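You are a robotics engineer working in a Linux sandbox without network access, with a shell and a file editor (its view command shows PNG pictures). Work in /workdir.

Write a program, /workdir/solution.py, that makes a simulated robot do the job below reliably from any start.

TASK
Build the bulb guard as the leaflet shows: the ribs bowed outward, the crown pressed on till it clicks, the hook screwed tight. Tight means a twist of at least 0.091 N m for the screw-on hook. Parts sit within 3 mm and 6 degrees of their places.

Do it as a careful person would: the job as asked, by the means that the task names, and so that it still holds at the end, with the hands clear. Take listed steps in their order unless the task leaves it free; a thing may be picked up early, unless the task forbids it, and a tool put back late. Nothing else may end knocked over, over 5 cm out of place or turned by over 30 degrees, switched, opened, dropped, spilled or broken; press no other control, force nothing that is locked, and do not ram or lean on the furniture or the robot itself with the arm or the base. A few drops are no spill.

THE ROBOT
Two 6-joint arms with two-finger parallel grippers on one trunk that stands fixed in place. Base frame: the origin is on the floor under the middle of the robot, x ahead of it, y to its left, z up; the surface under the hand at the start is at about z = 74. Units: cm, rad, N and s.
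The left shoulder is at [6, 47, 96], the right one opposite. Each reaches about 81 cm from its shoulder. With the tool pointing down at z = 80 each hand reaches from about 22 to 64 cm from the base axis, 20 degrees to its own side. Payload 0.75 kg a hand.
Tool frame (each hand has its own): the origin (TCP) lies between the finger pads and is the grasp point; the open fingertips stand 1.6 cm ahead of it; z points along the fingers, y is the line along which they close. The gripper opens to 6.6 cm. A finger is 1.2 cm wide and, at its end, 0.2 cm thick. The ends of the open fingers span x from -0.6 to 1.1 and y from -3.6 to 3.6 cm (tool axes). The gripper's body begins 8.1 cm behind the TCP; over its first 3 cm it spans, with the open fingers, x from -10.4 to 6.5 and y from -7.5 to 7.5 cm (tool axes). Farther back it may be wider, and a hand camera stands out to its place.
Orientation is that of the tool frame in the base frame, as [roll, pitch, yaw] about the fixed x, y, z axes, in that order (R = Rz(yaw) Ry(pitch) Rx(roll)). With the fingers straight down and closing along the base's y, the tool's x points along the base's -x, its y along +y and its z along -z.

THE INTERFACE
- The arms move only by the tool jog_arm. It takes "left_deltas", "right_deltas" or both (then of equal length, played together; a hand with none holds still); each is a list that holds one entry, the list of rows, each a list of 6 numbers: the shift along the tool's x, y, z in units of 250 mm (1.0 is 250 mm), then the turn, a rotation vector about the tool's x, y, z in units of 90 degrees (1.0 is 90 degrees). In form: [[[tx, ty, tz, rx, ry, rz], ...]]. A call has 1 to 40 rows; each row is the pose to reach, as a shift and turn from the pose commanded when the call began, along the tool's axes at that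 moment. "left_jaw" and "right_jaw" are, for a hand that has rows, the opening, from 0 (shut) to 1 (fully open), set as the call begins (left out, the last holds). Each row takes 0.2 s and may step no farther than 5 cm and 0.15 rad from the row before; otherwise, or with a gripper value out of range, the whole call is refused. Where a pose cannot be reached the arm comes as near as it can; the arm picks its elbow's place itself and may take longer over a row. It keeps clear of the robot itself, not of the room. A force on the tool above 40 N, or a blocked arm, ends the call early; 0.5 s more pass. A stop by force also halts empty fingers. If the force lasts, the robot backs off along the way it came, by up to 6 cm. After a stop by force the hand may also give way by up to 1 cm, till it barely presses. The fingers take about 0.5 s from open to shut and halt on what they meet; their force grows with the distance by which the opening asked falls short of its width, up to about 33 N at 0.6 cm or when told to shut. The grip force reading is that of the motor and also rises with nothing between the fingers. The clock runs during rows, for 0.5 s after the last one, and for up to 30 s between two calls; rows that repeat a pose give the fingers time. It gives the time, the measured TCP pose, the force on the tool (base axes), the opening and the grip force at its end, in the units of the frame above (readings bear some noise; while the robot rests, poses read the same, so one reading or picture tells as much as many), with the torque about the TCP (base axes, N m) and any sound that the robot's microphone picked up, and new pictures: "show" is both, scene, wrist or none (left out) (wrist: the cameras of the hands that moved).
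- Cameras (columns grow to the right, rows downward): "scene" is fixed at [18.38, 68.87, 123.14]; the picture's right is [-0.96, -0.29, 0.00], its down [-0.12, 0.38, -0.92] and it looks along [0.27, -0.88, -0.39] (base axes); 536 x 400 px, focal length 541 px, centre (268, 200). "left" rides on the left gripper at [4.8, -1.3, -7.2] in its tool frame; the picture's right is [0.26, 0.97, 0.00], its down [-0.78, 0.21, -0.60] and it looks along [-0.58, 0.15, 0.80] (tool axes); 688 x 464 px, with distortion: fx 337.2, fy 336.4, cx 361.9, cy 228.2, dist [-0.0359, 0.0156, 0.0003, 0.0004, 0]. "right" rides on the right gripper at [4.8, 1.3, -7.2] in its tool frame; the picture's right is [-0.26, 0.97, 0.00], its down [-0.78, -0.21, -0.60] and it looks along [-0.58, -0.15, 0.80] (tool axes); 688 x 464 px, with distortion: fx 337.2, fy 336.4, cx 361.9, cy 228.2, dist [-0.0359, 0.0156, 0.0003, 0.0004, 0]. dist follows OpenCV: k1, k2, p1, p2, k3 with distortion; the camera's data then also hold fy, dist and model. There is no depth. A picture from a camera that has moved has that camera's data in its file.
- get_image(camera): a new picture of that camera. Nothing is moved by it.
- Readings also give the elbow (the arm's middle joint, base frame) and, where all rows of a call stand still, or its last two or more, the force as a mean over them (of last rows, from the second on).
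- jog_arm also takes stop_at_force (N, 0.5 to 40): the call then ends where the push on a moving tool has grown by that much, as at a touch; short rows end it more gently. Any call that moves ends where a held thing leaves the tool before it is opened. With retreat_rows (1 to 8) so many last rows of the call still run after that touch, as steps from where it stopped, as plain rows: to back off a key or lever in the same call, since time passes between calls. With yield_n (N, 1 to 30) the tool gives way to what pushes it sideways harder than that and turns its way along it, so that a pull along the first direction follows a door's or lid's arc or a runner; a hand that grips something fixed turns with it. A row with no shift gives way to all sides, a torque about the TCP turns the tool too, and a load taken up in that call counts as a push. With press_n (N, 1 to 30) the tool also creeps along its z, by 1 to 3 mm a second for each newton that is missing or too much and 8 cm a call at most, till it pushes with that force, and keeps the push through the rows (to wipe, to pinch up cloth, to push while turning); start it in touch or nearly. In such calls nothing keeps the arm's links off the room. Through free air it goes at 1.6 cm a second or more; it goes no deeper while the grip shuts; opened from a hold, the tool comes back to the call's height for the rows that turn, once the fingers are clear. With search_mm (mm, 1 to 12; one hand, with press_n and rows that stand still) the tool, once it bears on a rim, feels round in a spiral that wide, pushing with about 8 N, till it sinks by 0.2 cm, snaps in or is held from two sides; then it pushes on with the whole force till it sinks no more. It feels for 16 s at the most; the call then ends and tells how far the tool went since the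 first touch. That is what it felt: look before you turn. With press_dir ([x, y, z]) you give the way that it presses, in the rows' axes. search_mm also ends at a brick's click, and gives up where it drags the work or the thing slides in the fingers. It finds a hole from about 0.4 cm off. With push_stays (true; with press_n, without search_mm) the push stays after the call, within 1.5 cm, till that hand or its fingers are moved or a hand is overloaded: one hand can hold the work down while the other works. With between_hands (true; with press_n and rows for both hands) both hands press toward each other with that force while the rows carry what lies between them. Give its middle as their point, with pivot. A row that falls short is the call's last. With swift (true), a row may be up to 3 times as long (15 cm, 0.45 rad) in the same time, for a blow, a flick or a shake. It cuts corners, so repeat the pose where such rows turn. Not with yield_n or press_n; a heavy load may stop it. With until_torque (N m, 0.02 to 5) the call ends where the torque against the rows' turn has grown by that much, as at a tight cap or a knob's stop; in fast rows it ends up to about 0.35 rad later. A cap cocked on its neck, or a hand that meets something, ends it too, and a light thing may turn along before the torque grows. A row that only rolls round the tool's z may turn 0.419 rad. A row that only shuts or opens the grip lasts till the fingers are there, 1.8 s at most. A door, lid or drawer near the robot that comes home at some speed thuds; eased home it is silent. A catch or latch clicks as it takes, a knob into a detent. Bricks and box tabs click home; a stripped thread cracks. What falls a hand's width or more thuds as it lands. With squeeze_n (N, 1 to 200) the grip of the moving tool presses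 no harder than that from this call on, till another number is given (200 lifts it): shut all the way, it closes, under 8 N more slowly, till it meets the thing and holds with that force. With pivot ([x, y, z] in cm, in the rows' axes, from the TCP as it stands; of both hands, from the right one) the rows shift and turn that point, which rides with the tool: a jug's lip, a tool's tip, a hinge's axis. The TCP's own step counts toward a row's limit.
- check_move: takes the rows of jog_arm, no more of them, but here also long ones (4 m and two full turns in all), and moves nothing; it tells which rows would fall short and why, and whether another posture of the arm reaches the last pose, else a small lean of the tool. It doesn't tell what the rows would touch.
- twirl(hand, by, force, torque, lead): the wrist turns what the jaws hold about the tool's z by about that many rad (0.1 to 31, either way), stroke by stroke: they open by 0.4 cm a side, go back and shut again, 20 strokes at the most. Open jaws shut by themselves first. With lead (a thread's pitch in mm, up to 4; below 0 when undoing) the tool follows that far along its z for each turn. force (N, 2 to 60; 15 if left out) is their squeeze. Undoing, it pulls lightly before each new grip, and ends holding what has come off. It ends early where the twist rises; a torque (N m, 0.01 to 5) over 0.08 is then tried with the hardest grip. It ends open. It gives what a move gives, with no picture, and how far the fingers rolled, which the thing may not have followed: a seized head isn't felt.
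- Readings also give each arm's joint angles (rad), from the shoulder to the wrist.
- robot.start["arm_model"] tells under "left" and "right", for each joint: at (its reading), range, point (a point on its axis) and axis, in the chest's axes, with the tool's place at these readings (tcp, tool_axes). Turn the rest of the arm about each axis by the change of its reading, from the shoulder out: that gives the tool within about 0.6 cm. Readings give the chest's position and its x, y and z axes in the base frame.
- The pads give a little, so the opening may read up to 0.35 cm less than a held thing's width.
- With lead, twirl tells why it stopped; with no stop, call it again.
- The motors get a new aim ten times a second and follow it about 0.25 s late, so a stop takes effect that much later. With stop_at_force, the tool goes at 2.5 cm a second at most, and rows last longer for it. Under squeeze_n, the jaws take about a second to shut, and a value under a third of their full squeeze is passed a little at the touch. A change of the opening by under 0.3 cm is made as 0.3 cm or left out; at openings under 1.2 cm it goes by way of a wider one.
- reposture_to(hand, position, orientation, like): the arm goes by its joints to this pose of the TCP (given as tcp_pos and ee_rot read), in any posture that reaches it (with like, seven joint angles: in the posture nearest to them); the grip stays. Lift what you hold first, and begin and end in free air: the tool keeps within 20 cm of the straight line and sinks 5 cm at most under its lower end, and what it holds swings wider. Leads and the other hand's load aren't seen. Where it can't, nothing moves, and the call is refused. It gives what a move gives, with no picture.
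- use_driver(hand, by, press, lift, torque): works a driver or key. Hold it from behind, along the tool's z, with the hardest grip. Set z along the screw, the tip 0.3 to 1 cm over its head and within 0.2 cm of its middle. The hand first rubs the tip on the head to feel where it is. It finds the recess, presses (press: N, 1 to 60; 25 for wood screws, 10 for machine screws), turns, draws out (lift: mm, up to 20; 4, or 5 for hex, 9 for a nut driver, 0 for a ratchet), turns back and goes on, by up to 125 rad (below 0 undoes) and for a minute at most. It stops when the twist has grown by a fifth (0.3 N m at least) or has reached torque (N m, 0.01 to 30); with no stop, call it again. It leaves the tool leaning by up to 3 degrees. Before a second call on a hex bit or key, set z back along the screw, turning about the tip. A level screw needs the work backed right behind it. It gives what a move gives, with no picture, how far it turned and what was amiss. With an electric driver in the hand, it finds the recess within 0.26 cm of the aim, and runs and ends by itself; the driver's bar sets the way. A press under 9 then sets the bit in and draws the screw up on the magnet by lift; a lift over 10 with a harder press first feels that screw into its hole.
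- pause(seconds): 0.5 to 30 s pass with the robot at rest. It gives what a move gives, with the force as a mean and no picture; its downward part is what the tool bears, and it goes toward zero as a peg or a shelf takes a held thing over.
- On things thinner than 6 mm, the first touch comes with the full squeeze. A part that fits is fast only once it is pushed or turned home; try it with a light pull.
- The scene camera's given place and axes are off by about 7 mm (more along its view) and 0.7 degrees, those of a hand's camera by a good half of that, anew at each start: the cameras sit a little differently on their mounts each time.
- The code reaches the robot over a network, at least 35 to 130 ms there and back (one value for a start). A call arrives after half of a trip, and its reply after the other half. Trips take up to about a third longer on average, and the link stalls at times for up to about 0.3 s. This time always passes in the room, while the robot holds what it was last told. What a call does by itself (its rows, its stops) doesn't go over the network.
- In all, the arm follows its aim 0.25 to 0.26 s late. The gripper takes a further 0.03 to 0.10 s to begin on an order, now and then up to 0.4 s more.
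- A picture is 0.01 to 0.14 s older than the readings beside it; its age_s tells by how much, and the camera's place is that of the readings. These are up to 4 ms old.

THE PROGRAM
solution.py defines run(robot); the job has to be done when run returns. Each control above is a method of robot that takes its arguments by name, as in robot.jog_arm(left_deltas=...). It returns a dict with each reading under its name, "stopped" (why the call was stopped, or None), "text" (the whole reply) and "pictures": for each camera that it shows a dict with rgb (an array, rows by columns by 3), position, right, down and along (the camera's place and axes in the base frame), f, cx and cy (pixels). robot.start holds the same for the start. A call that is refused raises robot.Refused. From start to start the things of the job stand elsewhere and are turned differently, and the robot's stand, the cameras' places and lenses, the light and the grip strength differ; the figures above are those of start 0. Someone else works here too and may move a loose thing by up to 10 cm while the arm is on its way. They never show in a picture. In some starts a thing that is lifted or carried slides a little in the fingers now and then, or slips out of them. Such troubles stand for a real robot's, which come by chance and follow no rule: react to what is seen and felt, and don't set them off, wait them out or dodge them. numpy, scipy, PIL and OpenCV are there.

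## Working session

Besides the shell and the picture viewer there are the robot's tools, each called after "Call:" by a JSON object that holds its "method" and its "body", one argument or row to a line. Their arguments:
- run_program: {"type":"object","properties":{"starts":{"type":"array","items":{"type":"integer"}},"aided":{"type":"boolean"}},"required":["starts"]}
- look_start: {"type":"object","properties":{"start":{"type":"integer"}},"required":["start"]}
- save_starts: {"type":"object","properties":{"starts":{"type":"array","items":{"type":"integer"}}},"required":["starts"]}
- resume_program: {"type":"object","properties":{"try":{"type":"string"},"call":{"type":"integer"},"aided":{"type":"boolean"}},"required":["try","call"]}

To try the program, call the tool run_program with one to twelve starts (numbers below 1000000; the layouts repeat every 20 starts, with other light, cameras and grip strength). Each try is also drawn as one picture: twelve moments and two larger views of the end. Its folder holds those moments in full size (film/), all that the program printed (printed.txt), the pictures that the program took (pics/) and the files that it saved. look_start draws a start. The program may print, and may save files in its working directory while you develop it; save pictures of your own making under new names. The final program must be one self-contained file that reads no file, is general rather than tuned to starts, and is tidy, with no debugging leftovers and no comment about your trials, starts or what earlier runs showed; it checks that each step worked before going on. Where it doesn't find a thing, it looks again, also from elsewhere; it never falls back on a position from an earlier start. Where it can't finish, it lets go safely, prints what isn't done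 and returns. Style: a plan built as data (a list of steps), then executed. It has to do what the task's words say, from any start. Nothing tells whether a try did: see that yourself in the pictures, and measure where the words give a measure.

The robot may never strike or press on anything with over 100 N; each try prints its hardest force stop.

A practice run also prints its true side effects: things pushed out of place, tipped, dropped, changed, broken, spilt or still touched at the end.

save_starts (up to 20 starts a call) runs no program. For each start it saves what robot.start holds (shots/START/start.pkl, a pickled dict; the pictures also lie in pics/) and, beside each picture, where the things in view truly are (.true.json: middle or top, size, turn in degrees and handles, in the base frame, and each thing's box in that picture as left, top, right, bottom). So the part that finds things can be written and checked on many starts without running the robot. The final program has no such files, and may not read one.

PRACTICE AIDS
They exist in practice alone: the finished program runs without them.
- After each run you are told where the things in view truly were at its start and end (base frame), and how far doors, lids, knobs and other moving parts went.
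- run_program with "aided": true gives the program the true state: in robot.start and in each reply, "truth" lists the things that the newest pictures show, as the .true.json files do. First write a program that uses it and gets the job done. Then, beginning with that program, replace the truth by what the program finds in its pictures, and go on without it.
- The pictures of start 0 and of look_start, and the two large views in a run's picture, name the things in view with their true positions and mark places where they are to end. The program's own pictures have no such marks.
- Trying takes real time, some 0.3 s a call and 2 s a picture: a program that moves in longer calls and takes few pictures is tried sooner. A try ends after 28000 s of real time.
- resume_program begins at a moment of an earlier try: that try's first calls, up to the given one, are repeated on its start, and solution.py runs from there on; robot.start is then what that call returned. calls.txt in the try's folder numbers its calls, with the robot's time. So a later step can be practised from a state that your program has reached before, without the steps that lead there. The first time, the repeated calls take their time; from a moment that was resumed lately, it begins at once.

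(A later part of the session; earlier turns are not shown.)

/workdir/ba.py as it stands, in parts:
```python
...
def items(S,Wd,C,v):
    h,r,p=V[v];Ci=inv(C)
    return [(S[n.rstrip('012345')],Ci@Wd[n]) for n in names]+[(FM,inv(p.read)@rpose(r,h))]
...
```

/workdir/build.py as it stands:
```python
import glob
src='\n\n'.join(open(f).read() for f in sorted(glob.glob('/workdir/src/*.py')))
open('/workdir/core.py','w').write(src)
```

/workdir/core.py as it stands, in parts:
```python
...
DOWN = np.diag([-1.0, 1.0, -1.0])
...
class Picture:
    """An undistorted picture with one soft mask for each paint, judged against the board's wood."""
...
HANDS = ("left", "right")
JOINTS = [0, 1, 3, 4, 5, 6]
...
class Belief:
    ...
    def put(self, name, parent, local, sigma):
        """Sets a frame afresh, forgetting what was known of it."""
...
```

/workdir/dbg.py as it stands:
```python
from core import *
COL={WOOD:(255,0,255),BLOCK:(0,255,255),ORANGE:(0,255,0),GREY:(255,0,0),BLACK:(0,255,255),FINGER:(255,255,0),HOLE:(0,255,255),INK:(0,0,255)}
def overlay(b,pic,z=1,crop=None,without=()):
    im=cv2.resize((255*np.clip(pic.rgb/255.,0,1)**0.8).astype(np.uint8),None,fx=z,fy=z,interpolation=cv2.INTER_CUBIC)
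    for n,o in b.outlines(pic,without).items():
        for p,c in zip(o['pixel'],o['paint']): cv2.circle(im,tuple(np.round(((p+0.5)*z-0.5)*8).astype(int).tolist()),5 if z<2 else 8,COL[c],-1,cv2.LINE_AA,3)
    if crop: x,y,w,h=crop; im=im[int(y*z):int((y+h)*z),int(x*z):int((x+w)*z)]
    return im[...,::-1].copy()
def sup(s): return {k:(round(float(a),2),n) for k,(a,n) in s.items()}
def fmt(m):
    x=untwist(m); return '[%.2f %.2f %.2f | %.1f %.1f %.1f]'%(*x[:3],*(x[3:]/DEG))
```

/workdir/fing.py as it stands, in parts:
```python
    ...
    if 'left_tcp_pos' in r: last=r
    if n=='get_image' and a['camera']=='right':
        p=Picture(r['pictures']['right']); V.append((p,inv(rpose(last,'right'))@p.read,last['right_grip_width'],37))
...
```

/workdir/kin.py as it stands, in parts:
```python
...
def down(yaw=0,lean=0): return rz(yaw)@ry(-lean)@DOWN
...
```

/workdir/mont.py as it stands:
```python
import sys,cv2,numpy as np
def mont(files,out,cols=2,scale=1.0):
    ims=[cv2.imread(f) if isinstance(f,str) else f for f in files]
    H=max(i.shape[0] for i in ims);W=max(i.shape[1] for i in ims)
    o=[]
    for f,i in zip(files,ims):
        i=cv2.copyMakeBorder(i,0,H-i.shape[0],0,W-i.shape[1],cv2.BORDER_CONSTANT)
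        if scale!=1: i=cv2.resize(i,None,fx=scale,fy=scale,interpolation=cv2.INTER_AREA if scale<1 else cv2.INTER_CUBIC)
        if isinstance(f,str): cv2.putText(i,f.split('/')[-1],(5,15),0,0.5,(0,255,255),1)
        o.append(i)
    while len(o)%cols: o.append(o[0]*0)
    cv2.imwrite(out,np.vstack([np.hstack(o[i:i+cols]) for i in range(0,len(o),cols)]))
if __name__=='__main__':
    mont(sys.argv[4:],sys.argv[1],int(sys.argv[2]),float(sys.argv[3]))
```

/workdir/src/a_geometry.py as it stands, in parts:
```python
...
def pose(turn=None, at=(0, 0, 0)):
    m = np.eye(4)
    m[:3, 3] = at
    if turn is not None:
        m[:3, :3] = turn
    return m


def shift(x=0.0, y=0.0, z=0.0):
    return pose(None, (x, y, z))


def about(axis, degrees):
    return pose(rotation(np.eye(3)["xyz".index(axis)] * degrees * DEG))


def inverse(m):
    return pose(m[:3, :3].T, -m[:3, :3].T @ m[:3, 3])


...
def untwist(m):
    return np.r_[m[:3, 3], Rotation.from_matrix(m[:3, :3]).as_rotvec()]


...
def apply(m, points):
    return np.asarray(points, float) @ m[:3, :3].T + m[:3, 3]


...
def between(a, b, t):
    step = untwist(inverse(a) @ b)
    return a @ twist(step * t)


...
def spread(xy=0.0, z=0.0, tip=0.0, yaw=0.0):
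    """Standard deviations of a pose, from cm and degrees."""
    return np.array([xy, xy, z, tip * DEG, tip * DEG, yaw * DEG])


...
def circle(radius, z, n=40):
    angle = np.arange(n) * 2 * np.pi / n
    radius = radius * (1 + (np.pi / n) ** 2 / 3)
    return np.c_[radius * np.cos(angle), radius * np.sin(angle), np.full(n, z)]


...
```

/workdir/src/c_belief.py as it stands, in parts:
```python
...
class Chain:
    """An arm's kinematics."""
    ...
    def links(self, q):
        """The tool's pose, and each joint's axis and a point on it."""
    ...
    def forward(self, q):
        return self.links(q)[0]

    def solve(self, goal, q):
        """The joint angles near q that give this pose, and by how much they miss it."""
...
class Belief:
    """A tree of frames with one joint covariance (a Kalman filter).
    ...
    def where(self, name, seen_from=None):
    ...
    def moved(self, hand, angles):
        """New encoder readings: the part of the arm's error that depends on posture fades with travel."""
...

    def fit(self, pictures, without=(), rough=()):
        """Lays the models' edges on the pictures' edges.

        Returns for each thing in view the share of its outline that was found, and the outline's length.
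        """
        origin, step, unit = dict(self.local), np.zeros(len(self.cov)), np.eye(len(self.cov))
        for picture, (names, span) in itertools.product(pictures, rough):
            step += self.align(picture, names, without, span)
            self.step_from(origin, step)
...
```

```bash
cd /workdir && cat > src/d_arm.py <<'E'
# ---------------------------------------------------------------- moving an arm

# How far each motor's aim has to lead its joint before the joint follows, going up and going down.
LEAD = {1: np.array([4, 0, 10, 5, 9, 6]) * 1e-3, -1: np.array([-4, -40, -24, -5, -9, -6]) * 1e-3}
FULL_OPENING = 6.6


class Trouble(Exception):
    """A step did not go as planned."""


class Arm:
    """Moves one arm by its joints, leading each of them by its own friction and sag."""

    def __init__(self, cell, hand):
        self.cell, self.belief, self.hand = cell, cell.belief, hand
        self.chain, self.camera = cell.belief.chains[hand], hand + " camera"
        self.lead = {way: lead.copy() for way, lead in LEAD.items()}
        self.aim = self.angles.copy()

    @property
    def angles(self):
        return self.belief.angles[self.hand]

    @property
    def opening(self):
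        return self.belief.opening[self.hand]

    @property
    def tool(self):
        return self.belief.where(self.hand)

    def joints_for(self, goal, near=None):
        """The encoder angles that put the true tool at the goal, or None where it is out of reach."""
        offsets = self.belief.local[self.hand + " joints"]
        near = self.angles if near is None else near
        q, miss = self.chain.solve(goal @ inverse(self.belief.local[self.hand]), near + offsets)
        return q - offsets if miss < 0.02 and self.room(q - offsets) > 0 else None

    def room(self, q):
        """The least angle that any joint has left to its end."""
        return (np.minimum(q - self.chain.limits[:, 0], self.chain.limits[:, 1] - q) - [0, 0.1, 0.2, 0, 0.05, 0.05]).min()

    def tool_at(self, q):
        return self.chain.forward(q + self.belief.local[self.hand + " joints"]) @ self.belief.local[self.hand]

    def send(self, aims, opening=None, **options):
        origin = inverse(self.chain.forward(self.aim))
        rows = [(untwist(origin @ self.chain.forward(q)) / [25, 25, 25, *[np.pi / 2] * 3]).tolist() for q in aims]
        options[self.hand + "_deltas"] = [rows]
        if opening is not None:
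            options[self.hand + "_jaw"] = float(np.clip(opening / FULL_OPENING, 0, 1))
        reply = self.cell.call("jog_arm", **options)
        self.aim = aims[-1]
        if reply["stopped"] or "press_n" in options:
            self.aim = self.angles + (self.lead[1] + self.lead[-1]) / 2
        return reply

    def follow(self, path, pace=2.0, free=True, least=3e-4, **options):
        """Runs through these joint angles; in free air it also learns each joint's lead."""
        aims, last, middle = [self.aim], self.angles, (self.lead[1] + self.lead[-1]) / 2
        for q in path:
            way = np.sign(q - last) * (np.abs(q - last) > least)
            lead = np.where(way > 0, self.lead[1], np.where(way < 0, self.lead[-1], middle))
            q = np.where(way != 0, q, last)
            for aim, longest in ((last + 0.85 * lead + 0.15 * middle, 4.0), (q + lead, pace))[len(aims) > 1:]:
                step = untwist(inverse(self.chain.forward(aims[-1])) @ self.chain.forward(aim))
                count = max(np.linalg.norm(step[:3]) / longest, np.abs(aim - aims[-1]).sum() / 0.14, 1e-6)
                aims += list(np.linspace(aims[-1], aim, int(np.ceil(count)) + 1)[1:])
            last = q
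        for first in range(1, len(aims), 40):
            reply = self.send(aims[first:first + 40], **options)
            if reply["stopped"]:
                raise Trouble(f"the {self.hand} arm was stopped: {reply['stopped']}")
        if free:
            for sign, lead in self.lead.items():
                learnt = np.clip(self.aim - self.angles, LEAD[sign] - 0.035, LEAD[sign] + 0.035)
                lead[way == sign] = learnt[way == sign]
        return reply

    def line_to(self, goal, spacing=1.5):
        """Joint angles along the straight way from here to the goal."""
        here, path = self.tool, [self.angles]
        step = untwist(inverse(here) @ goal)
        count = int(max(np.linalg.norm(step[:3]) / spacing, np.linalg.norm(step[3:]) / 0.15)) + 1
        for t in np.arange(1, count + 1) / count:
            path.append(self.joints_for(between(here, goal, t), path[-1]))
            if path[-1] is None:
                raise Trouble(f"the {self.hand} arm cannot reach {np.round(goal[:3, 3])}")
        return path[1:]

    def move(self, goal, **options):
        return self.follow(self.line_to(goal), **options)

    def settle(self, goal, point=(0, 0, 0), within=0.05, tries=5):
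        """Brings a point of the tool to its place at the goal with the three big joints alone."""
        target = apply(goal, point)
        for _ in range(tries):
            at = apply(self.tool, point)
            if np.linalg.norm(target - at) < within:
                return True
            _, axes, points = self.chain.links(self.angles + self.belief.local[self.hand + " joints"])
            step = np.linalg.solve(np.cross(axes, at - points)[:3].T, target - at)
            self.follow([self.angles + np.r_[step, 0, 0, 0]], pace=0.5)
        return np.linalg.norm(target - apply(self.tool, point)) < within

    def grip(self, opening, rows=3, **options):
        """Sets the jaws (cm) while the joints rest in the middle of their friction."""
        rest = self.angles + (self.lead[1] + self.lead[-1]) / 2
        return self.send([rest] * rows, opening, **options)

    def reposture(self, q):
        """Goes to these angles by an absolute order, which also makes the motors' aim known again."""
        aim = q + (self.lead[1] + self.lead[-1]) / 2
        goal = self.chain.forward(aim)
        self.cell.call("reposture_to", hand=self.hand, position=goal[:3, 3].tolist(),
                       orientation=Rotation.from_matrix(goal[:3, :3]).as_euler("xyz").tolist(),
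                       like=np.insert(aim, 2, 0).tolist())
        self.aim = aim


def upright(at, yaw=0.0, lean=0.0, toward=None):
    """A tool pose that points down; its tip is swung by lean toward an azimuth (by default the yaw)."""
    toward = yaw if toward is None else toward
    swing = about("z", toward) @ about("y", -lean) @ about("z", yaw - toward)
    return shift(*at) @ swing @ pose(DOWN)
E
cat > src/e_cell.py <<'E'
# ---------------------------------------------------------------- the robot in its cell


class Cell:
    def __init__(self, robot):
        self.robot, start = robot, robot.start
        self.belief = Belief({hand: Chain(start["arm_model"][hand], start["chest position"]) for hand in HANDS})
        self.read(start)
        self.arms = {hand: Arm(self, hand) for hand in HANDS}
        self.mounts = {}
        for hand in HANDS:
            camera = Picture(start["pictures"][hand], hand + " camera")
            self.mounts[hand] = inverse(self.belief.where(hand)) @ camera.read
            self.belief.put(hand + " camera", hand, self.mounts[hand], spread(0.3, 0.4, 0.4, 0.4))

    def read(self, reply):
        self.reply = reply
        for hand, chain in self.belief.chains.items():
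            tool = pose(Rotation.from_euler("xyz", reply[hand + "_ee_rot"]).as_matrix(), reply[hand + "_tcp_pos"])
            self.belief.moved(hand, chain.solve(tool, np.array(reply[hand + "_joint angles"])[JOINTS])[0])
            self.belief.opening[hand] = reply[hand + "_grip_width"]

    def call(self, control, **arguments):
        reply = getattr(self.robot, control)(**arguments)
        if "left_tcp_pos" in reply:
            self.read(reply)
        return reply

    def picture(self, camera):
        picture = Picture(self.call("get_image", camera=camera)["pictures"][camera], camera + " camera")
        if camera in HANDS:
            tool = picture.read @ inverse(self.mounts[camera])
            self.belief.moved(camera, self.belief.chains[camera].solve(tool, self.belief.angles[camera])[0])
        return picture
E
python3 build.py
cat > solution.py <<'E'
import sys; sys.path.insert(0,'/workdir')
from dbg import *
import pickle
def run(robot):
    c=Cell(robot); log=[]; pics=[]
    for h,s in(('left',1),('right',-1)):
        a=c.arms[h]; a.reposture(a.joints_for(upright((30,22*s,108))))
    for h,s in(('left',1),('right',-1)):
        a=c.arms[h]
        for at,yaw,lean in (((30,22*s,108),0,0),((38,22*s,106),0,-20),((36,16*s,102),-45*s,-10)):
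            a.follow([a.joints_for(upright(at,yaw,lean))],pace=3)
            r=c.call('get_image',camera=h); pics.append((h,r['pictures'][h],c.reply))
        a.follow([a.joints_for(upright((30,22*s,108)))],pace=3)
    pickle.dump((robot.start,pics),open('pics.pkl','wb'))
    rng=np.random.default_rng(0)
    for h,s in(('left',1),):
        a=c.arms[h]
        for i in range(5):
            g=upright((rng.uniform(28,36),s*rng.uniform(0,30),rng.uniform(95,100)),rng.uniform(-90,60)*s)
            a.follow([a.joints_for(shift(z=2)@g)],pace=3); e=[]
            a.move(g); e.append(apply(a.tool,(0,0,13))-apply(g,(0,0,13))); txt=fmt(inverse(g)@a.tool)
            for k in range(4):
                a.settle(g,(0,0,13),0.0,1); e.append(apply(a.tool,(0,0,13))-apply(g,(0,0,13)))
            for k in range(3):
                g=shift(z=-0.2)@g; a.settle(g,(0,0,13),0.0,1); e.append(apply(a.tool,(0,0,13))-apply(g,(0,0,13)))
            print(txt,' '.join('(%.1f %.1f %.1f)'%tuple(x*10) for x in e),np.round(a.lead[1]*1e3).astype(int),np.round(a.lead[-1]*1e3).astype(int))
E
```

```text
(no output)
```

Call:
{"method": "run_program", "body": {
  "starts": [5,10,15,17]
}}

```text
start 5: the program ran to its end; ended at 94 s after 61 calls; force stops 0; side effects: none; picture: runs/007_start5/film.png
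truly, at the start (base frame, cm): guard collar middle [41.9, 15.1, 76.9], turned -90.0 degrees; holder bush middle [34.3, 28.1, 77.3], turned -90.0 degrees; curved guard rib middle [37.5, 35.6, 82.9], turned 0.0 degrees; curved guard rib middle [37.4, 41.8, 82.9], turned 0.0 degrees; curved guard rib middle [37.4, 48.0, 82.9], turned 0.0 degrees; curved guard rib middle [36.7, -5.4, 82.9], turned 0.0 degrees; curved guard rib middle [36.7, -11.6, 82.9], turned 0.0 degrees; curved guard rib middle [36.7, -17.8, 82.9], turned 0.0 degrees; guard hoop middle [49.3, 34.1, 76.8], turned -90.0 degrees; guard crown middle [50.5, -1.9, 77.7], turned -90.0 degrees; screw-on hook middle [34.9, 2.5, 78.9], turned -90.0 degrees; bulb guard jig board middle [41.9, 15.1, 75.6], turned -90.0 degrees; bulb guard leaflet middle [70.0, 9.6, 87.3], turned -91.0 degrees
truly, at the end (base frame, cm): guard collar middle [41.9, 15.1, 76.9], turned -90.0 degrees; holder bush middle [34.3, 28.1, 77.3], turned -90.0 degrees; curved guard rib middle [37.5, 35.6, 82.9], turned 0.0 degrees; curved guard rib middle [37.4, 41.8, 82.9], turned 0.0 degrees; curved guard rib middle [37.4, 48.0, 82.9], turned 0.0 degrees; curved guard rib middle [36.7, -5.4, 82.9], turned 0.0 degrees; curved guard rib middle [36.7, -11.6, 82.9], turned 0.0 degrees; curved guard rib middle [36.7, -17.8, 82.9], turned 0.0 degrees; guard hoop middle [49.3, 34.1, 76.8], turned -90.0 degrees; guard crown middle [50.5, -1.9, 77.7], turned -90.0 degrees; screw-on hook middle [34.9, 2.5, 78.9], turned -90.0 degrees; bulb guard jig board middle [41.9, 15.1, 75.6], turned -90.0 degrees; bulb guard leaflet middle [70.0, 9.6, 87.3], turned -91.0 degrees
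[-0.02 0.03 -0.11 | -0.1 -0.2 -0.3] (0.6 -0.6 1.1) (-1.6 2.8 -2.4) (-1.8 1.8 -1.1) (0.1 2.7 -1.7) (0.9 -0.1 1.4) (-1.3 0.8 -1.8) (-1.1 0.5 0.6) (-0.6 1.1 -0.4) [  4  -2 -12   0  13  -2] [ -1 -34 -17   2  -3  -3]
[0.02 0.07 -0.11 | 0.0 0.1 -0.1] (-0.7 0.4 1.1) (1.3 -0.3 0.6) (-1.4 0.3 -0.9) (1.3 -1.1 2.5) (-1.2 1.5 -1.3) (-1.9 1.4 -1.7) (-1.1 0.5 -0.7) (0.1 -0.1 0.1) [ 2  2 -3  0 13  1] [ -3 -35 -17  -2 -11  -3]
[-0.15 0.26 -0.11 | -0.5 -0.2 0.6] (3.7 -2.0 1.1) (-0.1 0.8 -2.6) (-0.1 0.9 -0.1) (0.3 -0.0 0.5) (0.2 -0.7 0.5) (2.2 -0.3 1.5) (-0.8 0.4 -0.9) (-0.8 -0.1 -0.2) [5 3 0 2 8 1] [  0 -35 -14  -1  -6   1]
[-0.08 -0.19 0.96 | -0.1 1.1 -0.1] (-2.3 0.7 -9.6) (-2.0 0.6 1.2) (-0.3 -1.0 -0.2) (1.1 -0.1 1.0) (-2.8 5.8 -12.0) (3.8 -7.2 12.8) (0.8 -1.9 3.4) (0.3 0.2 -1.0) [  2  -1 -10   2   4   2] [ -3 -52   2   0  -9   1]
[0.03 0.08 0.02 | 0.2 0.1 -0.2] (-0.2 0.5 -0.2) (-1.5 2.2 -2.0) (-2.8 1.1 -0.5) (-1.4 0.9 -1.9) (-0.5 0.8 -0.9) (0.3 0.8 0.9) (-0.7 1.5 -1.0) (-0.4 0.8 0.5) [ 2  4 -2 -2  4  2] [ -1 -42 -22   0  -1   2]

start 10: the program ran to its end; ended at 89 s after 61 calls; force stops 0; side effects: none; picture: runs/007_start10/film.png
truly, at the start (base frame, cm): guard collar middle [49.7, 1.3, 76.9], turned -90.0 degrees; holder bush middle [42.2, 14.3, 77.3], turned -90.0 degrees; curved guard rib middle [45.4, 21.8, 82.9], turned 0.0 degrees; curved guard rib middle [45.4, 28.0, 82.9], turned 0.0 degrees; curved guard rib middle [45.5, 34.2, 82.9], turned 0.0 degrees; curved guard rib middle [44.3, -19.2, 82.9], turned 0.0 degrees; curved guard rib middle [44.3, -25.4, 82.9], turned 0.0 degrees; curved guard rib middle [44.3, -31.6, 82.9], turned 0.0 degrees; guard hoop middle [57.2, 20.3, 76.8], turned -90.0 degrees; guard crown middle [58.1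, -15.7, 77.7], turned -90.0 degrees; screw-on hook middle [42.6, -11.2, 78.9], turned -90.0 degrees; bulb guard jig board middle [49.7, 1.3, 75.6], turned -90.0 degrees
truly, at the end (base frame, cm): guard collar middle [49.7, 1.3, 76.9], turned -90.0 degrees; holder bush middle [42.2, 14.3, 77.3], turned -90.0 degrees; curved guard rib middle [45.4, 21.8, 82.9], turned 0.0 degrees; curved guard rib middle [45.4, 28.0, 82.9], turned 0.0 degrees; curved guard rib middle [45.5, 34.2, 82.9], turned 0.0 degrees; curved guard rib middle [44.3, -19.2, 82.9], turned 0.0 degrees; curved guard rib middle [44.3, -25.4, 82.9], turned 0.0 degrees; curved guard rib middle [44.3, -31.6, 82.9], turned 0.0 degrees; guard hoop middle [57.2, 20.3, 76.8], turned -90.0 degrees; guard crown middle [58.1, -15.7, 77.7], turned -90.0 degrees; screw-on hook middle [42.6, -11.2, 78.9], turned -90.0 degrees; bulb guard jig board middle [49.7, 1.3, 75.6], turned -90.0 degrees
[-0.07 0.05 -0.21 | -0.0 -0.2 0.1] (0.6 -1.0 2.1) (-1.0 1.4 -1.1) (0.1 -0.5 -0.5) (-0.6 0.3 -0.5) (-0.7 0.7 -0.3) (-0.7 0.9 1.1) (-0.2 0.2 -0.2) (1.1 -1.4 -0.6) [ 0 -5  3  4  8  7] [ -3 -33 -13  -2  -8  -7]
[-0.04 0.04 -0.24 | 0.2 0.2 0.2] (0.0 -0.1 2.4) (-0.5 -0.0 0.8) (-0.1 0.3 -0.1) (0.2 -0.2 0.1) (-1.8 1.5 -1.5) (-1.3 0.5 -1.1) (1.7 -1.5 0.5) (0.6 -0.4 0.4) [ 0 -3  2  0  8  4] [ -1 -29 -14   0  -7   1]
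[-0.04 -0.10 -0.16 | -0.3 -0.1 0.4] (-0.3 -0.7 1.6) (0.1 0.7 -1.8) (0.8 0.5 -0.6) (0.6 0.6 -0.4) (0.3 -0.1 0.8) (0.3 -0.4 0.0) (1.0 -0.6 1.3) (-0.4 -0.2 -0.5) [7 2 0 0 2 4] [  1 -29 -14  -4  -6   0]
[-0.20 -0.15 0.96 | -0.1 1.1 0.0] (-1.3 -0.2 -9.6) (-0.1 4.3 -0.4) (2.9 -3.1 0.1) (-0.1 0.7 -0.4) (0.5 0.9 -0.6) (1.3 -1.4 1.1) (-0.1 -0.5 0.1) (-0.1 -0.5 1.8) [  4 -11   3   0  13   1] [  0 -44  -5  -4 -18   0]
[0.07 0.00 -0.40 | 0.2 -0.6 0.0] (0.3 -0.6 4.0) (-0.9 2.6 -2.3) (-2.8 2.2 0.0) (-2.1 2.3 -0.9) (-0.9 0.6 0.3) (-1.2 1.3 0.0) (-0.2 0.2 -0.3) (0.2 0.3 0.3) [ 1 -2 -2  1 13  4] [ -3 -35 -14  -4  -1   0]

start 15: the program ran to its end; ended at 90 s after 61 calls; force stops 0; side effects: none; picture: runs/007_start15/film.png
truly, at the start (base frame, cm): guard collar middle [44.6, -9.1, 76.9], turned -89.0 degrees; holder bush middle [36.7, 3.8, 77.3], turned -89.0 degrees; curved guard rib middle [39.8, 11.3, 82.9], turned 1.0 degrees; curved guard rib middle [39.6, 17.5, 82.9], turned 1.0 degrees; curved guard rib middle [39.5, 23.7, 82.9], turned 1.0 degrees; curved guard rib middle [39.8, -29.7, 82.9], turned 1.0 degrees; curved guard rib middle [39.9, -35.9, 82.9], turned 1.0 degrees; curved guard rib middle [40.1, -42.1, 82.9], turned 1.0 degrees; guard hoop middle [51.6, 10.1, 76.8], turned -89.0 degrees; guard crown middle [53.5, -25.8, 77.7], turned -89.0 degrees; screw-on hook middle [37.9, -21.8, 78.9], turned -89.0 degrees; bulb guard jig board middle [44.6, -9.1, 75.6], turned -89.0 degrees
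truly, at the end (base frame, cm): guard collar middle [44.6, -9.1, 76.9], turned -89.0 degrees; holder bush middle [36.7, 3.8, 77.3], turned -89.0 degrees; curved guard rib middle [39.8, 11.3, 82.9], turned 1.0 degrees; curved guard rib middle [39.6, 17.5, 82.9], turned 1.0 degrees; curved guard rib middle [39.5, 23.7, 82.9], turned 1.0 degrees; curved guard rib middle [39.8, -29.7, 82.9], turned 1.0 degrees; curved guard rib middle [39.9, -35.9, 82.9], turned 1.0 degrees; curved guard rib middle [40.1, -42.1, 82.9], turned 1.0 degrees; guard hoop middle [51.6, 10.1, 76.8], turned -89.0 degrees; guard crown middle [53.5, -25.8, 77.7], turned -89.0 degrees; screw-on hook middle [37.9, -21.8, 78.9], turned -89.0 degrees; bulb guard jig board middle [44.6, -9.1, 75.6], turned -89.0 degrees
[0.10 -0.14 0.11 | 0.3 0.4 0.2] (-2.2 1.8 -1.1) (0.0 -0.2 0.3) (-1.9 1.2 -1.7) (-1.6 1.2 -1.7) (1.0 -1.8 2.4) (0.2 -1.1 1.7) (-1.3 -0.7 0.5) (-0.9 -0.4 0.6) [ 3  0 -2  6  6  2] [ -4 -39 -11   0  -6  -4]
[-0.05 0.05 -0.05 | 0.2 0.3 -0.1] (-0.1 0.0 0.5) (-1.1 0.3 -0.5) (-0.6 -0.0 -0.9) (0.7 -0.1 0.1) (-0.5 -0.3 0.4) (-0.1 -0.3 -1.1) (0.1 -0.4 1.0) (-0.7 0.0 -0.3) [ 2 -2  4  0  6  0] [ -4 -35 -10   1  -5   2]
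[-0.00 0.04 -0.22 | -0.1 -0.1 0.3] (0.6 -0.3 2.2) (0.7 -0.0 1.1) (-1.0 0.5 -1.9) (0.2 0.3 -0.4) (0.6 -0.2 -0.2) (-0.3 -0.2 -0.4) (1.2 -0.7 0.1) (-0.6 -0.4 -1.5) [ 3  0  3 -1  5  0] [ -3 -33 -14   2 -10  -4]
[-0.11 0.02 0.97 | 0.1 1.0 -0.1] (-0.5 1.0 -9.7) (-0.5 0.9 -3.3) (0.6 -1.2 -1.8) (2.0 -3.3 3.1) (2.1 -3.1 2.1) (1.7 -2.3 1.0) (1.0 -1.5 -1.7) (2.2 -3.6 2.7) [ 2 -9  0 -1 -9  5] [ -3 -52   5   0 -12  -4]
[0.08 -0.02 -0.35 | 0.0 -0.3 -0.0] (-0.2 -0.2 3.5) (-0.4 0.2 -2.1) (0.3 -0.5 -0.4) (0.3 -0.4 -0.2) (0.0 -0.3 0.6) (-0.1 -0.3 -1.8) (-0.4 0.5 -1.2) (0.4 0.0 -1.7) [ 0 -2  2 -2 -9  5] [ -1 -44 -11   2  -6  -4]

start 17: the program ran to its end; ended at 95 s after 61 calls; force stops 0; side effects: none; picture: runs/007_start17/film.png
truly, at the start (base frame, cm): guard collar middle [48.6, -5.7, 76.9], turned -88.0 degrees; holder bush middle [40.7, 7.1, 77.3], turned -88.0 degrees; curved guard rib middle [43.7, 14.7, 82.9], turned 2.0 degrees; curved guard rib middle [43.5, 20.9, 82.9], turned 2.0 degrees; curved guard rib middle [43.3, 27.1, 82.9], turned 2.0 degrees; curved guard rib middle [44.0, -26.3, 82.9], turned 2.0 degrees; curved guard rib middle [44.2, -32.5, 82.9], turned 2.0 degrees; curved guard rib middle [44.4, -38.7, 82.9], turned 2.0 degrees; guard hoop middle [55.5, 13.6, 76.8], turned -88.0 degrees; guard crown middle [57.7, -22.4, 77.7], turned -88.0 degrees; screw-on hook middle [42.0, -18.5, 78.9], turned -88.0 degrees; bulb guard jig board middle [48.6, -5.7, 75.6], turned -88.0 degrees
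truly, at the end (base frame, cm): guard collar middle [48.6, -5.7, 76.9], turned -88.0 degrees; holder bush middle [40.7, 7.1, 77.3], turned -88.0 degrees; curved guard rib middle [43.7, 14.7, 82.9], turned 2.0 degrees; curved guard rib middle [43.5, 20.9, 82.9], turned 2.0 degrees; curved guard rib middle [43.3, 27.1, 82.9], turned 2.0 degrees; curved guard rib middle [44.0, -26.3, 82.9], turned 2.0 degrees; curved guard rib middle [44.2, -32.5, 82.9], turned 2.0 degrees; curved guard rib middle [44.4, -38.7, 82.9], turned 2.0 degrees; guard hoop middle [55.5, 13.6, 76.8], turned -88.0 degrees; guard crown middle [57.7, -22.4, 77.7], turned -88.0 degrees; screw-on hook middle [42.0, -18.5, 78.9], turned -88.0 degrees; bulb guard jig board middle [48.6, -5.7, 75.6], turned -88.0 degrees
[-0.07 -0.23 0.08 | -0.2 0.1 0.4] (-1.8 -0.6 -0.8) (-0.6 0.5 -1.5) (0.1 1.4 -1.2) (0.5 0.7 1.8) (-1.0 1.0 -0.3) (-2.0 2.5 -2.4) (-0.9 0.2 -0.7) (-0.5 0.3 1.4) [ 2  2 -1 -3 16  3] [ -2 -39 -19   1  -1   1]
[-0.26 0.18 -0.01 | -0.2 0.2 -0.6] (1.3 2.9 0.1) (1.4 0.6 0.4) (-3.3 2.0 -0.8) (-0.1 0.7 1.8) (0.4 -1.9 0.2) (-0.8 -0.6 -0.7) (-0.2 0.3 1.7) (0.0 0.4 0.7) [ 2  3  0  0 16 -3] [ -1 -30 -12   1 -11   0]
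[-0.07 0.12 -0.02 | -0.1 -0.0 0.3] (1.4 -0.7 0.2) (-0.1 0.0 -1.5) (-0.6 0.8 -0.3) (0.1 -0.2 -0.6) (0.6 -0.5 0.3) (0.3 -0.2 -1.0) (0.6 -0.6 1.5) (1.9 -1.4 1.4) [ 4 -2  2  0  2 -3] [ -2 -31 -14  -1 -11   1]
[-0.15 -0.08 1.10 | 0.2 0.8 -0.0] (-1.3 -0.3 -11.0) (-0.8 1.8 -4.6) (1.7 -4.7 11.0) (-2.3 1.5 -3.1) (-2.1 2.9 -2.1) (-1.2 3.2 -5.6) (1.6 -2.0 5.1) (0.3 -2.0 -1.8) [  3 -14   8   0   4   5] [ -3 -51  -5  -1  -4   1]
[0.03 0.26 -0.68 | 0.2 -0.7 -0.5] (2.1 1.4 6.8) (-1.9 1.0 -2.3) (-1.6 1.0 -1.2) (-0.9 0.2 -0.4) (1.2 -2.4 -0.2) (0.6 -0.6 -0.3) (-0.9 -1.3 0.8) (-0.9 -0.9 0.5) [ 2  0  0  1  4 -1] [ -4 -41 -13   1  -9  -2]
```

```bash
cd /workdir && python3 -c "import matplotlib; print(matplotlib.__version__)"; cat > plot.py <<'E'
import cv2,numpy as np
CL=[(0,0,255),(0,160,0),(255,0,0),(0,160,255),(200,0,200),(160,160,0),(0,0,0)]
def plot(series,title='',w=800,h=260,x=None,dots=True,line=True):
    im=np.full((h,w,3),255,np.uint8);S=[np.asarray(s,float) for s in series]
    lo=min(s.min() for s in S);hi=max(s.max() for s in S)+1e-9
    xs=[np.arange(len(s)) if x is None else np.asarray(x[i] if isinstance(x,list) else x) for i,s in enumerate(S)]
    x0=min(a.min() for a in xs);x1=max(a.max() for a in xs)+1e-9
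    X=lambda v:int(50+(v-x0)/(x1-x0)*(w-60));Y=lambda v:int(h-18-(v-lo)/(hi-lo)*(h-36))
    def ticks(a,b):
        st=10**np.floor(np.log10((b-a)/4));st*=5 if (b-a)/st>20 else 2 if (b-a)/st>10 else 1
        return np.arange(np.ceil(a/st)*st,b,st)
    for v in ticks(lo,hi): cv2.line(im,(50,Y(v)),(w,Y(v)),(225,225,225));cv2.putText(im,'%.3g'%v,(2,Y(v)+4),0,0.4,(0,0,0))
    for v in ticks(x0,x1): cv2.line(im,(X(v),15),(X(v),h-18),(235,235,235));cv2.putText(im,'%.3g'%v,(X(v)-8,h-4),0,0.4,(0,0,0))
    for k,(a,s) in enumerate(zip(xs,S)):
        p=np.array([(X(u),Y(v)) for u,v in zip(a,s)])
        if line: cv2.polylines(im,[p],False,CL[k%7],1,cv2.LINE_AA)
        if dots:
            for q in p: cv2.circle(im,tuple(q.tolist()),2,CL[k%7],-1)
    cv2.putText(im,title,(55,12),0,0.45,(0,0,0));return im
E
cat > solution.py <<'E'
import sys; sys.path.insert(0,'/workdir')
from dbg import *
import pickle
def run(robot):
    c=Cell(robot); log=[]
    a=c.arms['right']; a.reposture(a.joints_for(upright((30,-22,108))))
    a=c.arms['left']; a.reposture(a.joints_for(upright((30,22,108))))
    a.follow([a.joints_for(upright((35,2,92),-30))],pace=3)
    a.grip(None)
    for j in (2,1,0,4):
        base=a.angles+(a.lead[1]+a.lead[-1])/2
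        n={2:26,1:30,0:10,4:18}[j]
        for d in list(range(0,n))+list(range(n,-n,-1))+list(range(-n,0,3)):
            q=base.copy();q[j]+=d*1e-3
            r=a.send([q]); log.append((j,r['time'],q,a.angles,r['left_joint angles'],r['left_ft_force']))
    pickle.dump(log,open('log.pkl','wb'))
E
```

```text
Traceback (most recent call last):
  File "<string>", line 1, in <module>
    import matplotlib; print(matplotlib.__version__)
    ^^^^^^^^^^^^^^^^^
ModuleNotFoundError: No module named 'matplotlib'
```

Call:
{"method": "run_program", "body": {
  "starts": [5]
}}

```text
start 5: the program ran to its end; ended at 233 s after 285 calls; force stops 0; side effects: none; picture: runs/008_start5/film.png
truly, at the start (base frame, cm): guard collar middle [41.9, 15.1, 76.9], turned -90.0 degrees; holder bush middle [34.3, 28.1, 77.3], turned -90.0 degrees; curved guard rib middle [37.5, 35.6, 82.9], turned 0.0 degrees; curved guard rib middle [37.4, 41.8, 82.9], turned 0.0 degrees; curved guard rib middle [37.4, 48.0, 82.9], turned 0.0 degrees; curved guard rib middle [36.7, -5.4, 82.9], turned 0.0 degrees; curved guard rib middle [36.7, -11.6, 82.9], turned 0.0 degrees; curved guard rib middle [36.7, -17.8, 82.9], turned 0.0 degrees; guard hoop middle [49.3, 34.1, 76.8], turned -90.0 degrees; guard crown middle [50.5, -1.9, 77.7], turned -90.0 degrees; screw-on hook middle [34.9, 2.5, 78.9], turned -90.0 degrees; bulb guard jig board middle [41.9, 15.1, 75.6], turned -90.0 degrees; bulb guard leaflet middle [70.0, 9.6, 87.3], turned -91.0 degrees
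truly, at the end (base frame, cm): guard collar middle [41.9, 15.1, 76.9], turned -90.0 degrees; holder bush middle [34.3, 28.1, 77.3], turned -90.0 degrees; curved guard rib middle [37.5, 35.6, 82.9], turned 0.0 degrees; curved guard rib middle [37.4, 41.8, 82.9], turned 0.0 degrees; curved guard rib middle [37.4, 48.0, 82.9], turned 0.0 degrees; curved guard rib middle [36.7, -5.4, 82.9], turned 0.0 degrees; curved guard rib middle [36.7, -11.6, 82.9], turned 0.0 degrees; curved guard rib middle [36.7, -17.8, 82.9], turned 0.0 degrees; guard hoop middle [49.3, 34.1, 76.8], turned -90.0 degrees; guard crown middle [50.5, -1.9, 77.7], turned -90.0 degrees; screw-on hook middle [34.9, 2.5, 78.9], turned -90.0 degrees; bulb guard jig board middle [41.9, 15.1, 75.6], turned -90.0 degrees; bulb guard leaflet middle [70.0, 9.6, 87.3], turned -91.0 degrees
```

```bash
cd /workdir && cat > t3.py <<'E'
import pickle,glob
from plot import *
from mont import mont
L=pickle.load(open(sorted(glob.glob('runs/*/log.pkl'))[-1],'rb'));out=[]
for j in (2,1,0,4):
    R=[l for l in L if l[0]==j];A=np.array([l[2] for l in R]);Q=np.array([l[3] for l in R])
    out.append(plot([(Q[:,k]-Q[0,k])*1e3 for k in range(6)]+[(A[:,j]-Q[0,j])*1e3],'joint %d: r g b orange magenta teal; black aim'%j,h=380))
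mont(out,'my/a.png',2,1)
E
python3 t3.py
```

```text
(no output)
```

View /workdir/my/a.png

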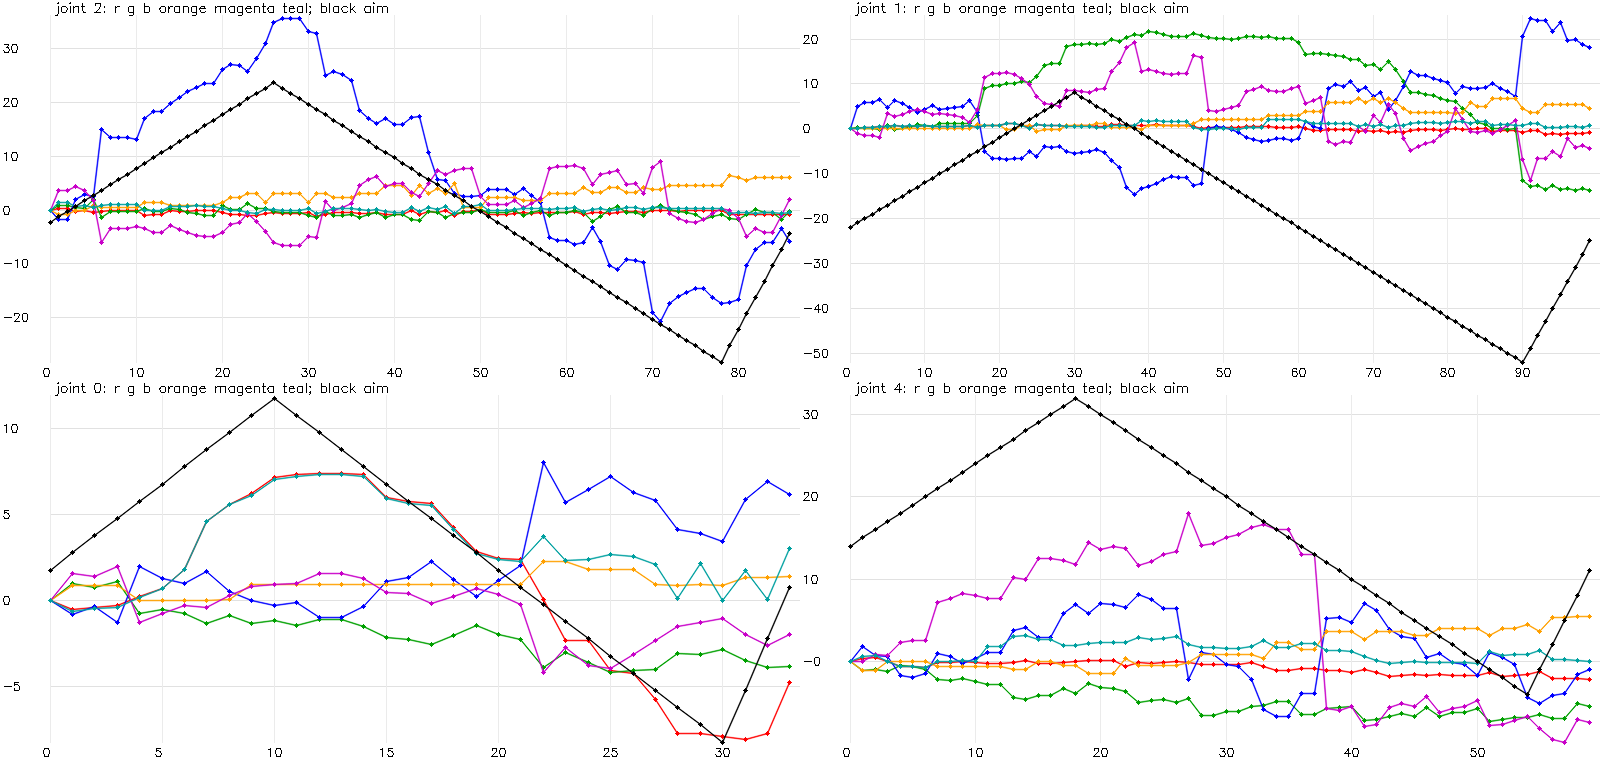

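```bash
cd /workdir && cat > t3.py <<'E'
import pickle,glob
from plot import *
from mont import mont
L=pickle.load(open(sorted(glob.glob('runs/*/log.pkl'))[-1],'rb'));out=[]
for j in (2,1,0,4):
    R=[l for l in L if l[0]==j];A=np.array([l[2] for l in R]);Q=np.array([l[4] for l in R])[:,[0,1,3,4,5,6]]
    out.append(plot([(Q[:,k]-Q[0,k])*1e3 for k in range(6)]+[(A[:,j]-Q[0,j])*1e3],'joint %d: r g b orange magenta teal; black aim'%j,h=330))
mont(out,'my/a.png',2,1)
print(np.round(np.diff([l[1] for l in L]),1)[:130])
E
python3 t3.py; sed -n 20,26p runs/008_start5/calls.txt | cut -c1-260
```

```text
[0.8 0.8 0.8 0.8 0.8 0.8 0.8 0.8 0.8 0.8 0.8 0.8 0.7 0.8 0.9 0.8 0.7 0.8
 0.8 0.8 0.8 0.8 0.8 0.8 0.8 0.8 0.8 0.8 0.8 0.8 0.8 0.8 0.8 0.8 0.8 0.8
 0.8 0.8 0.8 0.8 0.8 0.7 0.9 0.7 0.8 0.8 0.8 0.8 0.8 0.8 0.8 0.8 0.8 0.8
 0.8 0.8 0.8 0.8 0.8 0.8 0.8 0.8 0.8 0.8 0.8 0.8 0.8 0.8 0.8 0.7 0.9 0.7
 0.8 0.8 0.8 0.8 0.8 0.8 0.8 0.8 0.8 0.8 0.8 0.8 0.8 0.8 0.8 0.8 0.8 0.8
 0.8 0.8 0.8 0.8 0.8 0.7 0.8 0.8 0.8 0.8 0.8 0.8 0.8 0.8 0.8 0.8 0.8 0.8
 0.8 0.8 0.8 0.8 0.8 0.8 0.8 0.9 0.8 0.8 0.8 0.8 0.8 0.8 0.8 0.8 0.8 0.7
 0.8 0.8 0.8 0.8]
20 21.1 s jog_arm
21 21.9 s jog_arm
22 22.6 s jog_arm
23 23.4 s jog_arm
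24 24.2 s jog_arm
25 25.0 s jog_arm
26 25.8 s jog_arm
```

View /workdir/my/a.png

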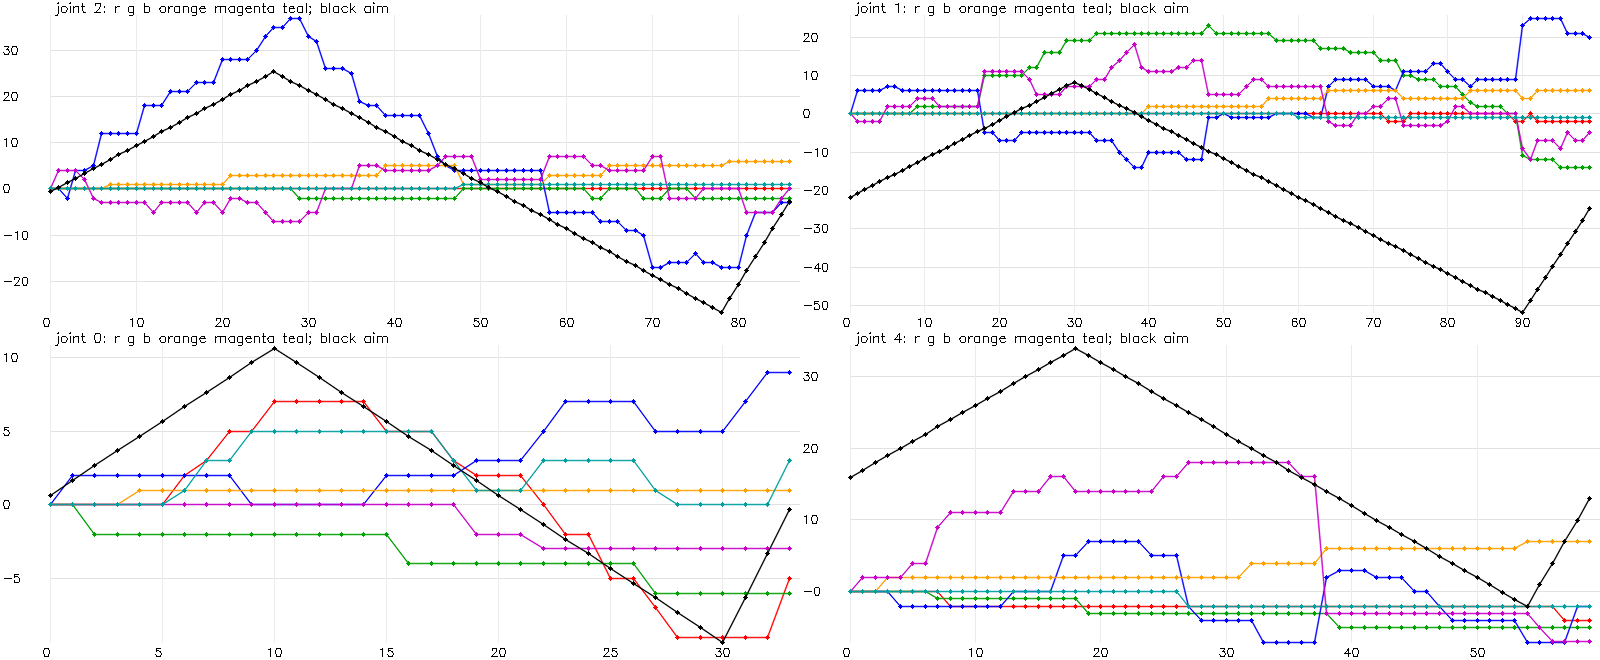

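```bash
cd /workdir && cat > solution.py <<'E'
import sys; sys.path.insert(0,'/workdir')
from dbg import *
import pickle
def run(robot):
    c=Cell(robot); log=[]
    a=c.arms['right']; a.reposture(a.joints_for(upright((30,-22,108))))
    a=c.arms['left']; a.reposture(a.joints_for(upright((30,22,108))))
    a.follow([a.joints_for(upright((35,2,92),-30))],pace=3)
    a.grip(None)
    mid=(a.lead[1]+a.lead[-1])/2
    for mode in range(6):
        base=a.angles+mid; j=2; n=14
        for d in list(range(0,n))+list(range(n,-n,-1))+list(range(-n,0,2)):
            q=base.copy();q[j]+=d*1.5e-3
            if mode==0: a.reposture(q-(a.lead[1]+a.lead[-1])/2); r=c.reply
            if mode==1: r=a.send([q]*8)
            if mode==2: r=a.send(list(np.linspace(a.aim,q,6)[1:]))
            if mode==3: r=a.send([q],swift=True)
            if mode==4: r=a.send([q],stop_at_force=30)
            if mode==5: r=a.send([q],yield_n=30)
            log.append((mode,r['time'],q,a.angles,r['left_joint angles'],r['left_ft_force']))
    pickle.dump(log,open('log.pkl','wb'))
E
cat > t3.py <<'E'
import pickle,glob
from plot import *
from mont import mont
L=pickle.load(open(sorted(glob.glob('runs/*/log.pkl'))[-1],'rb'));out=[]
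for m in range(6):
    j=2
    R=[l for l in L if l[0]==m];A=np.array([l[2] for l in R]);Q=np.array([l[3] for l in R])
    out.append(plot([(Q[:,k]-Q[0,k])*1e3 for k in range(6)]+[(A[:,j]-Q[0,j])*1e3],'mode %d dt %.1f'%(m,R[5][1]-R[4][1]),h=280))
mont(out,'my/a.png',2,1)
E
```

```text
(no output)
```

Call:
{"method": "run_program", "body": {
  "starts": [5]
}}

```text
start 5: the program ran to its end; ended at 352 s after 298 calls; force stops 0; side effects: none; picture: runs/009_start5/film.png
truly, at the start (base frame, cm): guard collar middle [41.9, 15.1, 76.9], turned -90.0 degrees; holder bush middle [34.3, 28.1, 77.3], turned -90.0 degrees; curved guard rib middle [37.5, 35.6, 82.9], turned 0.0 degrees; curved guard rib middle [37.4, 41.8, 82.9], turned 0.0 degrees; curved guard rib middle [37.4, 48.0, 82.9], turned 0.0 degrees; curved guard rib middle [36.7, -5.4, 82.9], turned 0.0 degrees; curved guard rib middle [36.7, -11.6, 82.9], turned 0.0 degrees; curved guard rib middle [36.7, -17.8, 82.9], turned 0.0 degrees; guard hoop middle [49.3, 34.1, 76.8], turned -90.0 degrees; guard crown middle [50.5, -1.9, 77.7], turned -90.0 degrees; screw-on hook middle [34.9, 2.5, 78.9], turned -90.0 degrees; bulb guard jig board middle [41.9, 15.1, 75.6], turned -90.0 degrees; bulb guard leaflet middle [70.0, 9.6, 87.3], turned -91.0 degrees
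truly, at the end (base frame, cm): guard collar middle [41.9, 15.1, 76.9], turned -90.0 degrees; holder bush middle [34.3, 28.1, 77.3], turned -90.0 degrees; curved guard rib middle [37.5, 35.6, 82.9], turned 0.0 degrees; curved guard rib middle [37.4, 41.8, 82.9], turned 0.0 degrees; curved guard rib middle [37.4, 48.0, 82.9], turned 0.0 degrees; curved guard rib middle [36.7, -5.4, 82.9], turned 0.0 degrees; curved guard rib middle [36.7, -11.6, 82.9], turned 0.0 degrees; curved guard rib middle [36.7, -17.8, 82.9], turned 0.0 degrees; guard hoop middle [49.3, 34.1, 76.8], turned -90.0 degrees; guard crown middle [50.5, -1.9, 77.7], turned -90.0 degrees; screw-on hook middle [34.9, 2.5, 78.9], turned -90.0 degrees; bulb guard jig board middle [41.9, 15.1, 75.6], turned -90.0 degrees; bulb guard leaflet middle [70.0, 9.6, 87.3], turned -91.0 degrees
```

```bash
cd /workdir && python3 t3.py
```

```text
(no output)
```

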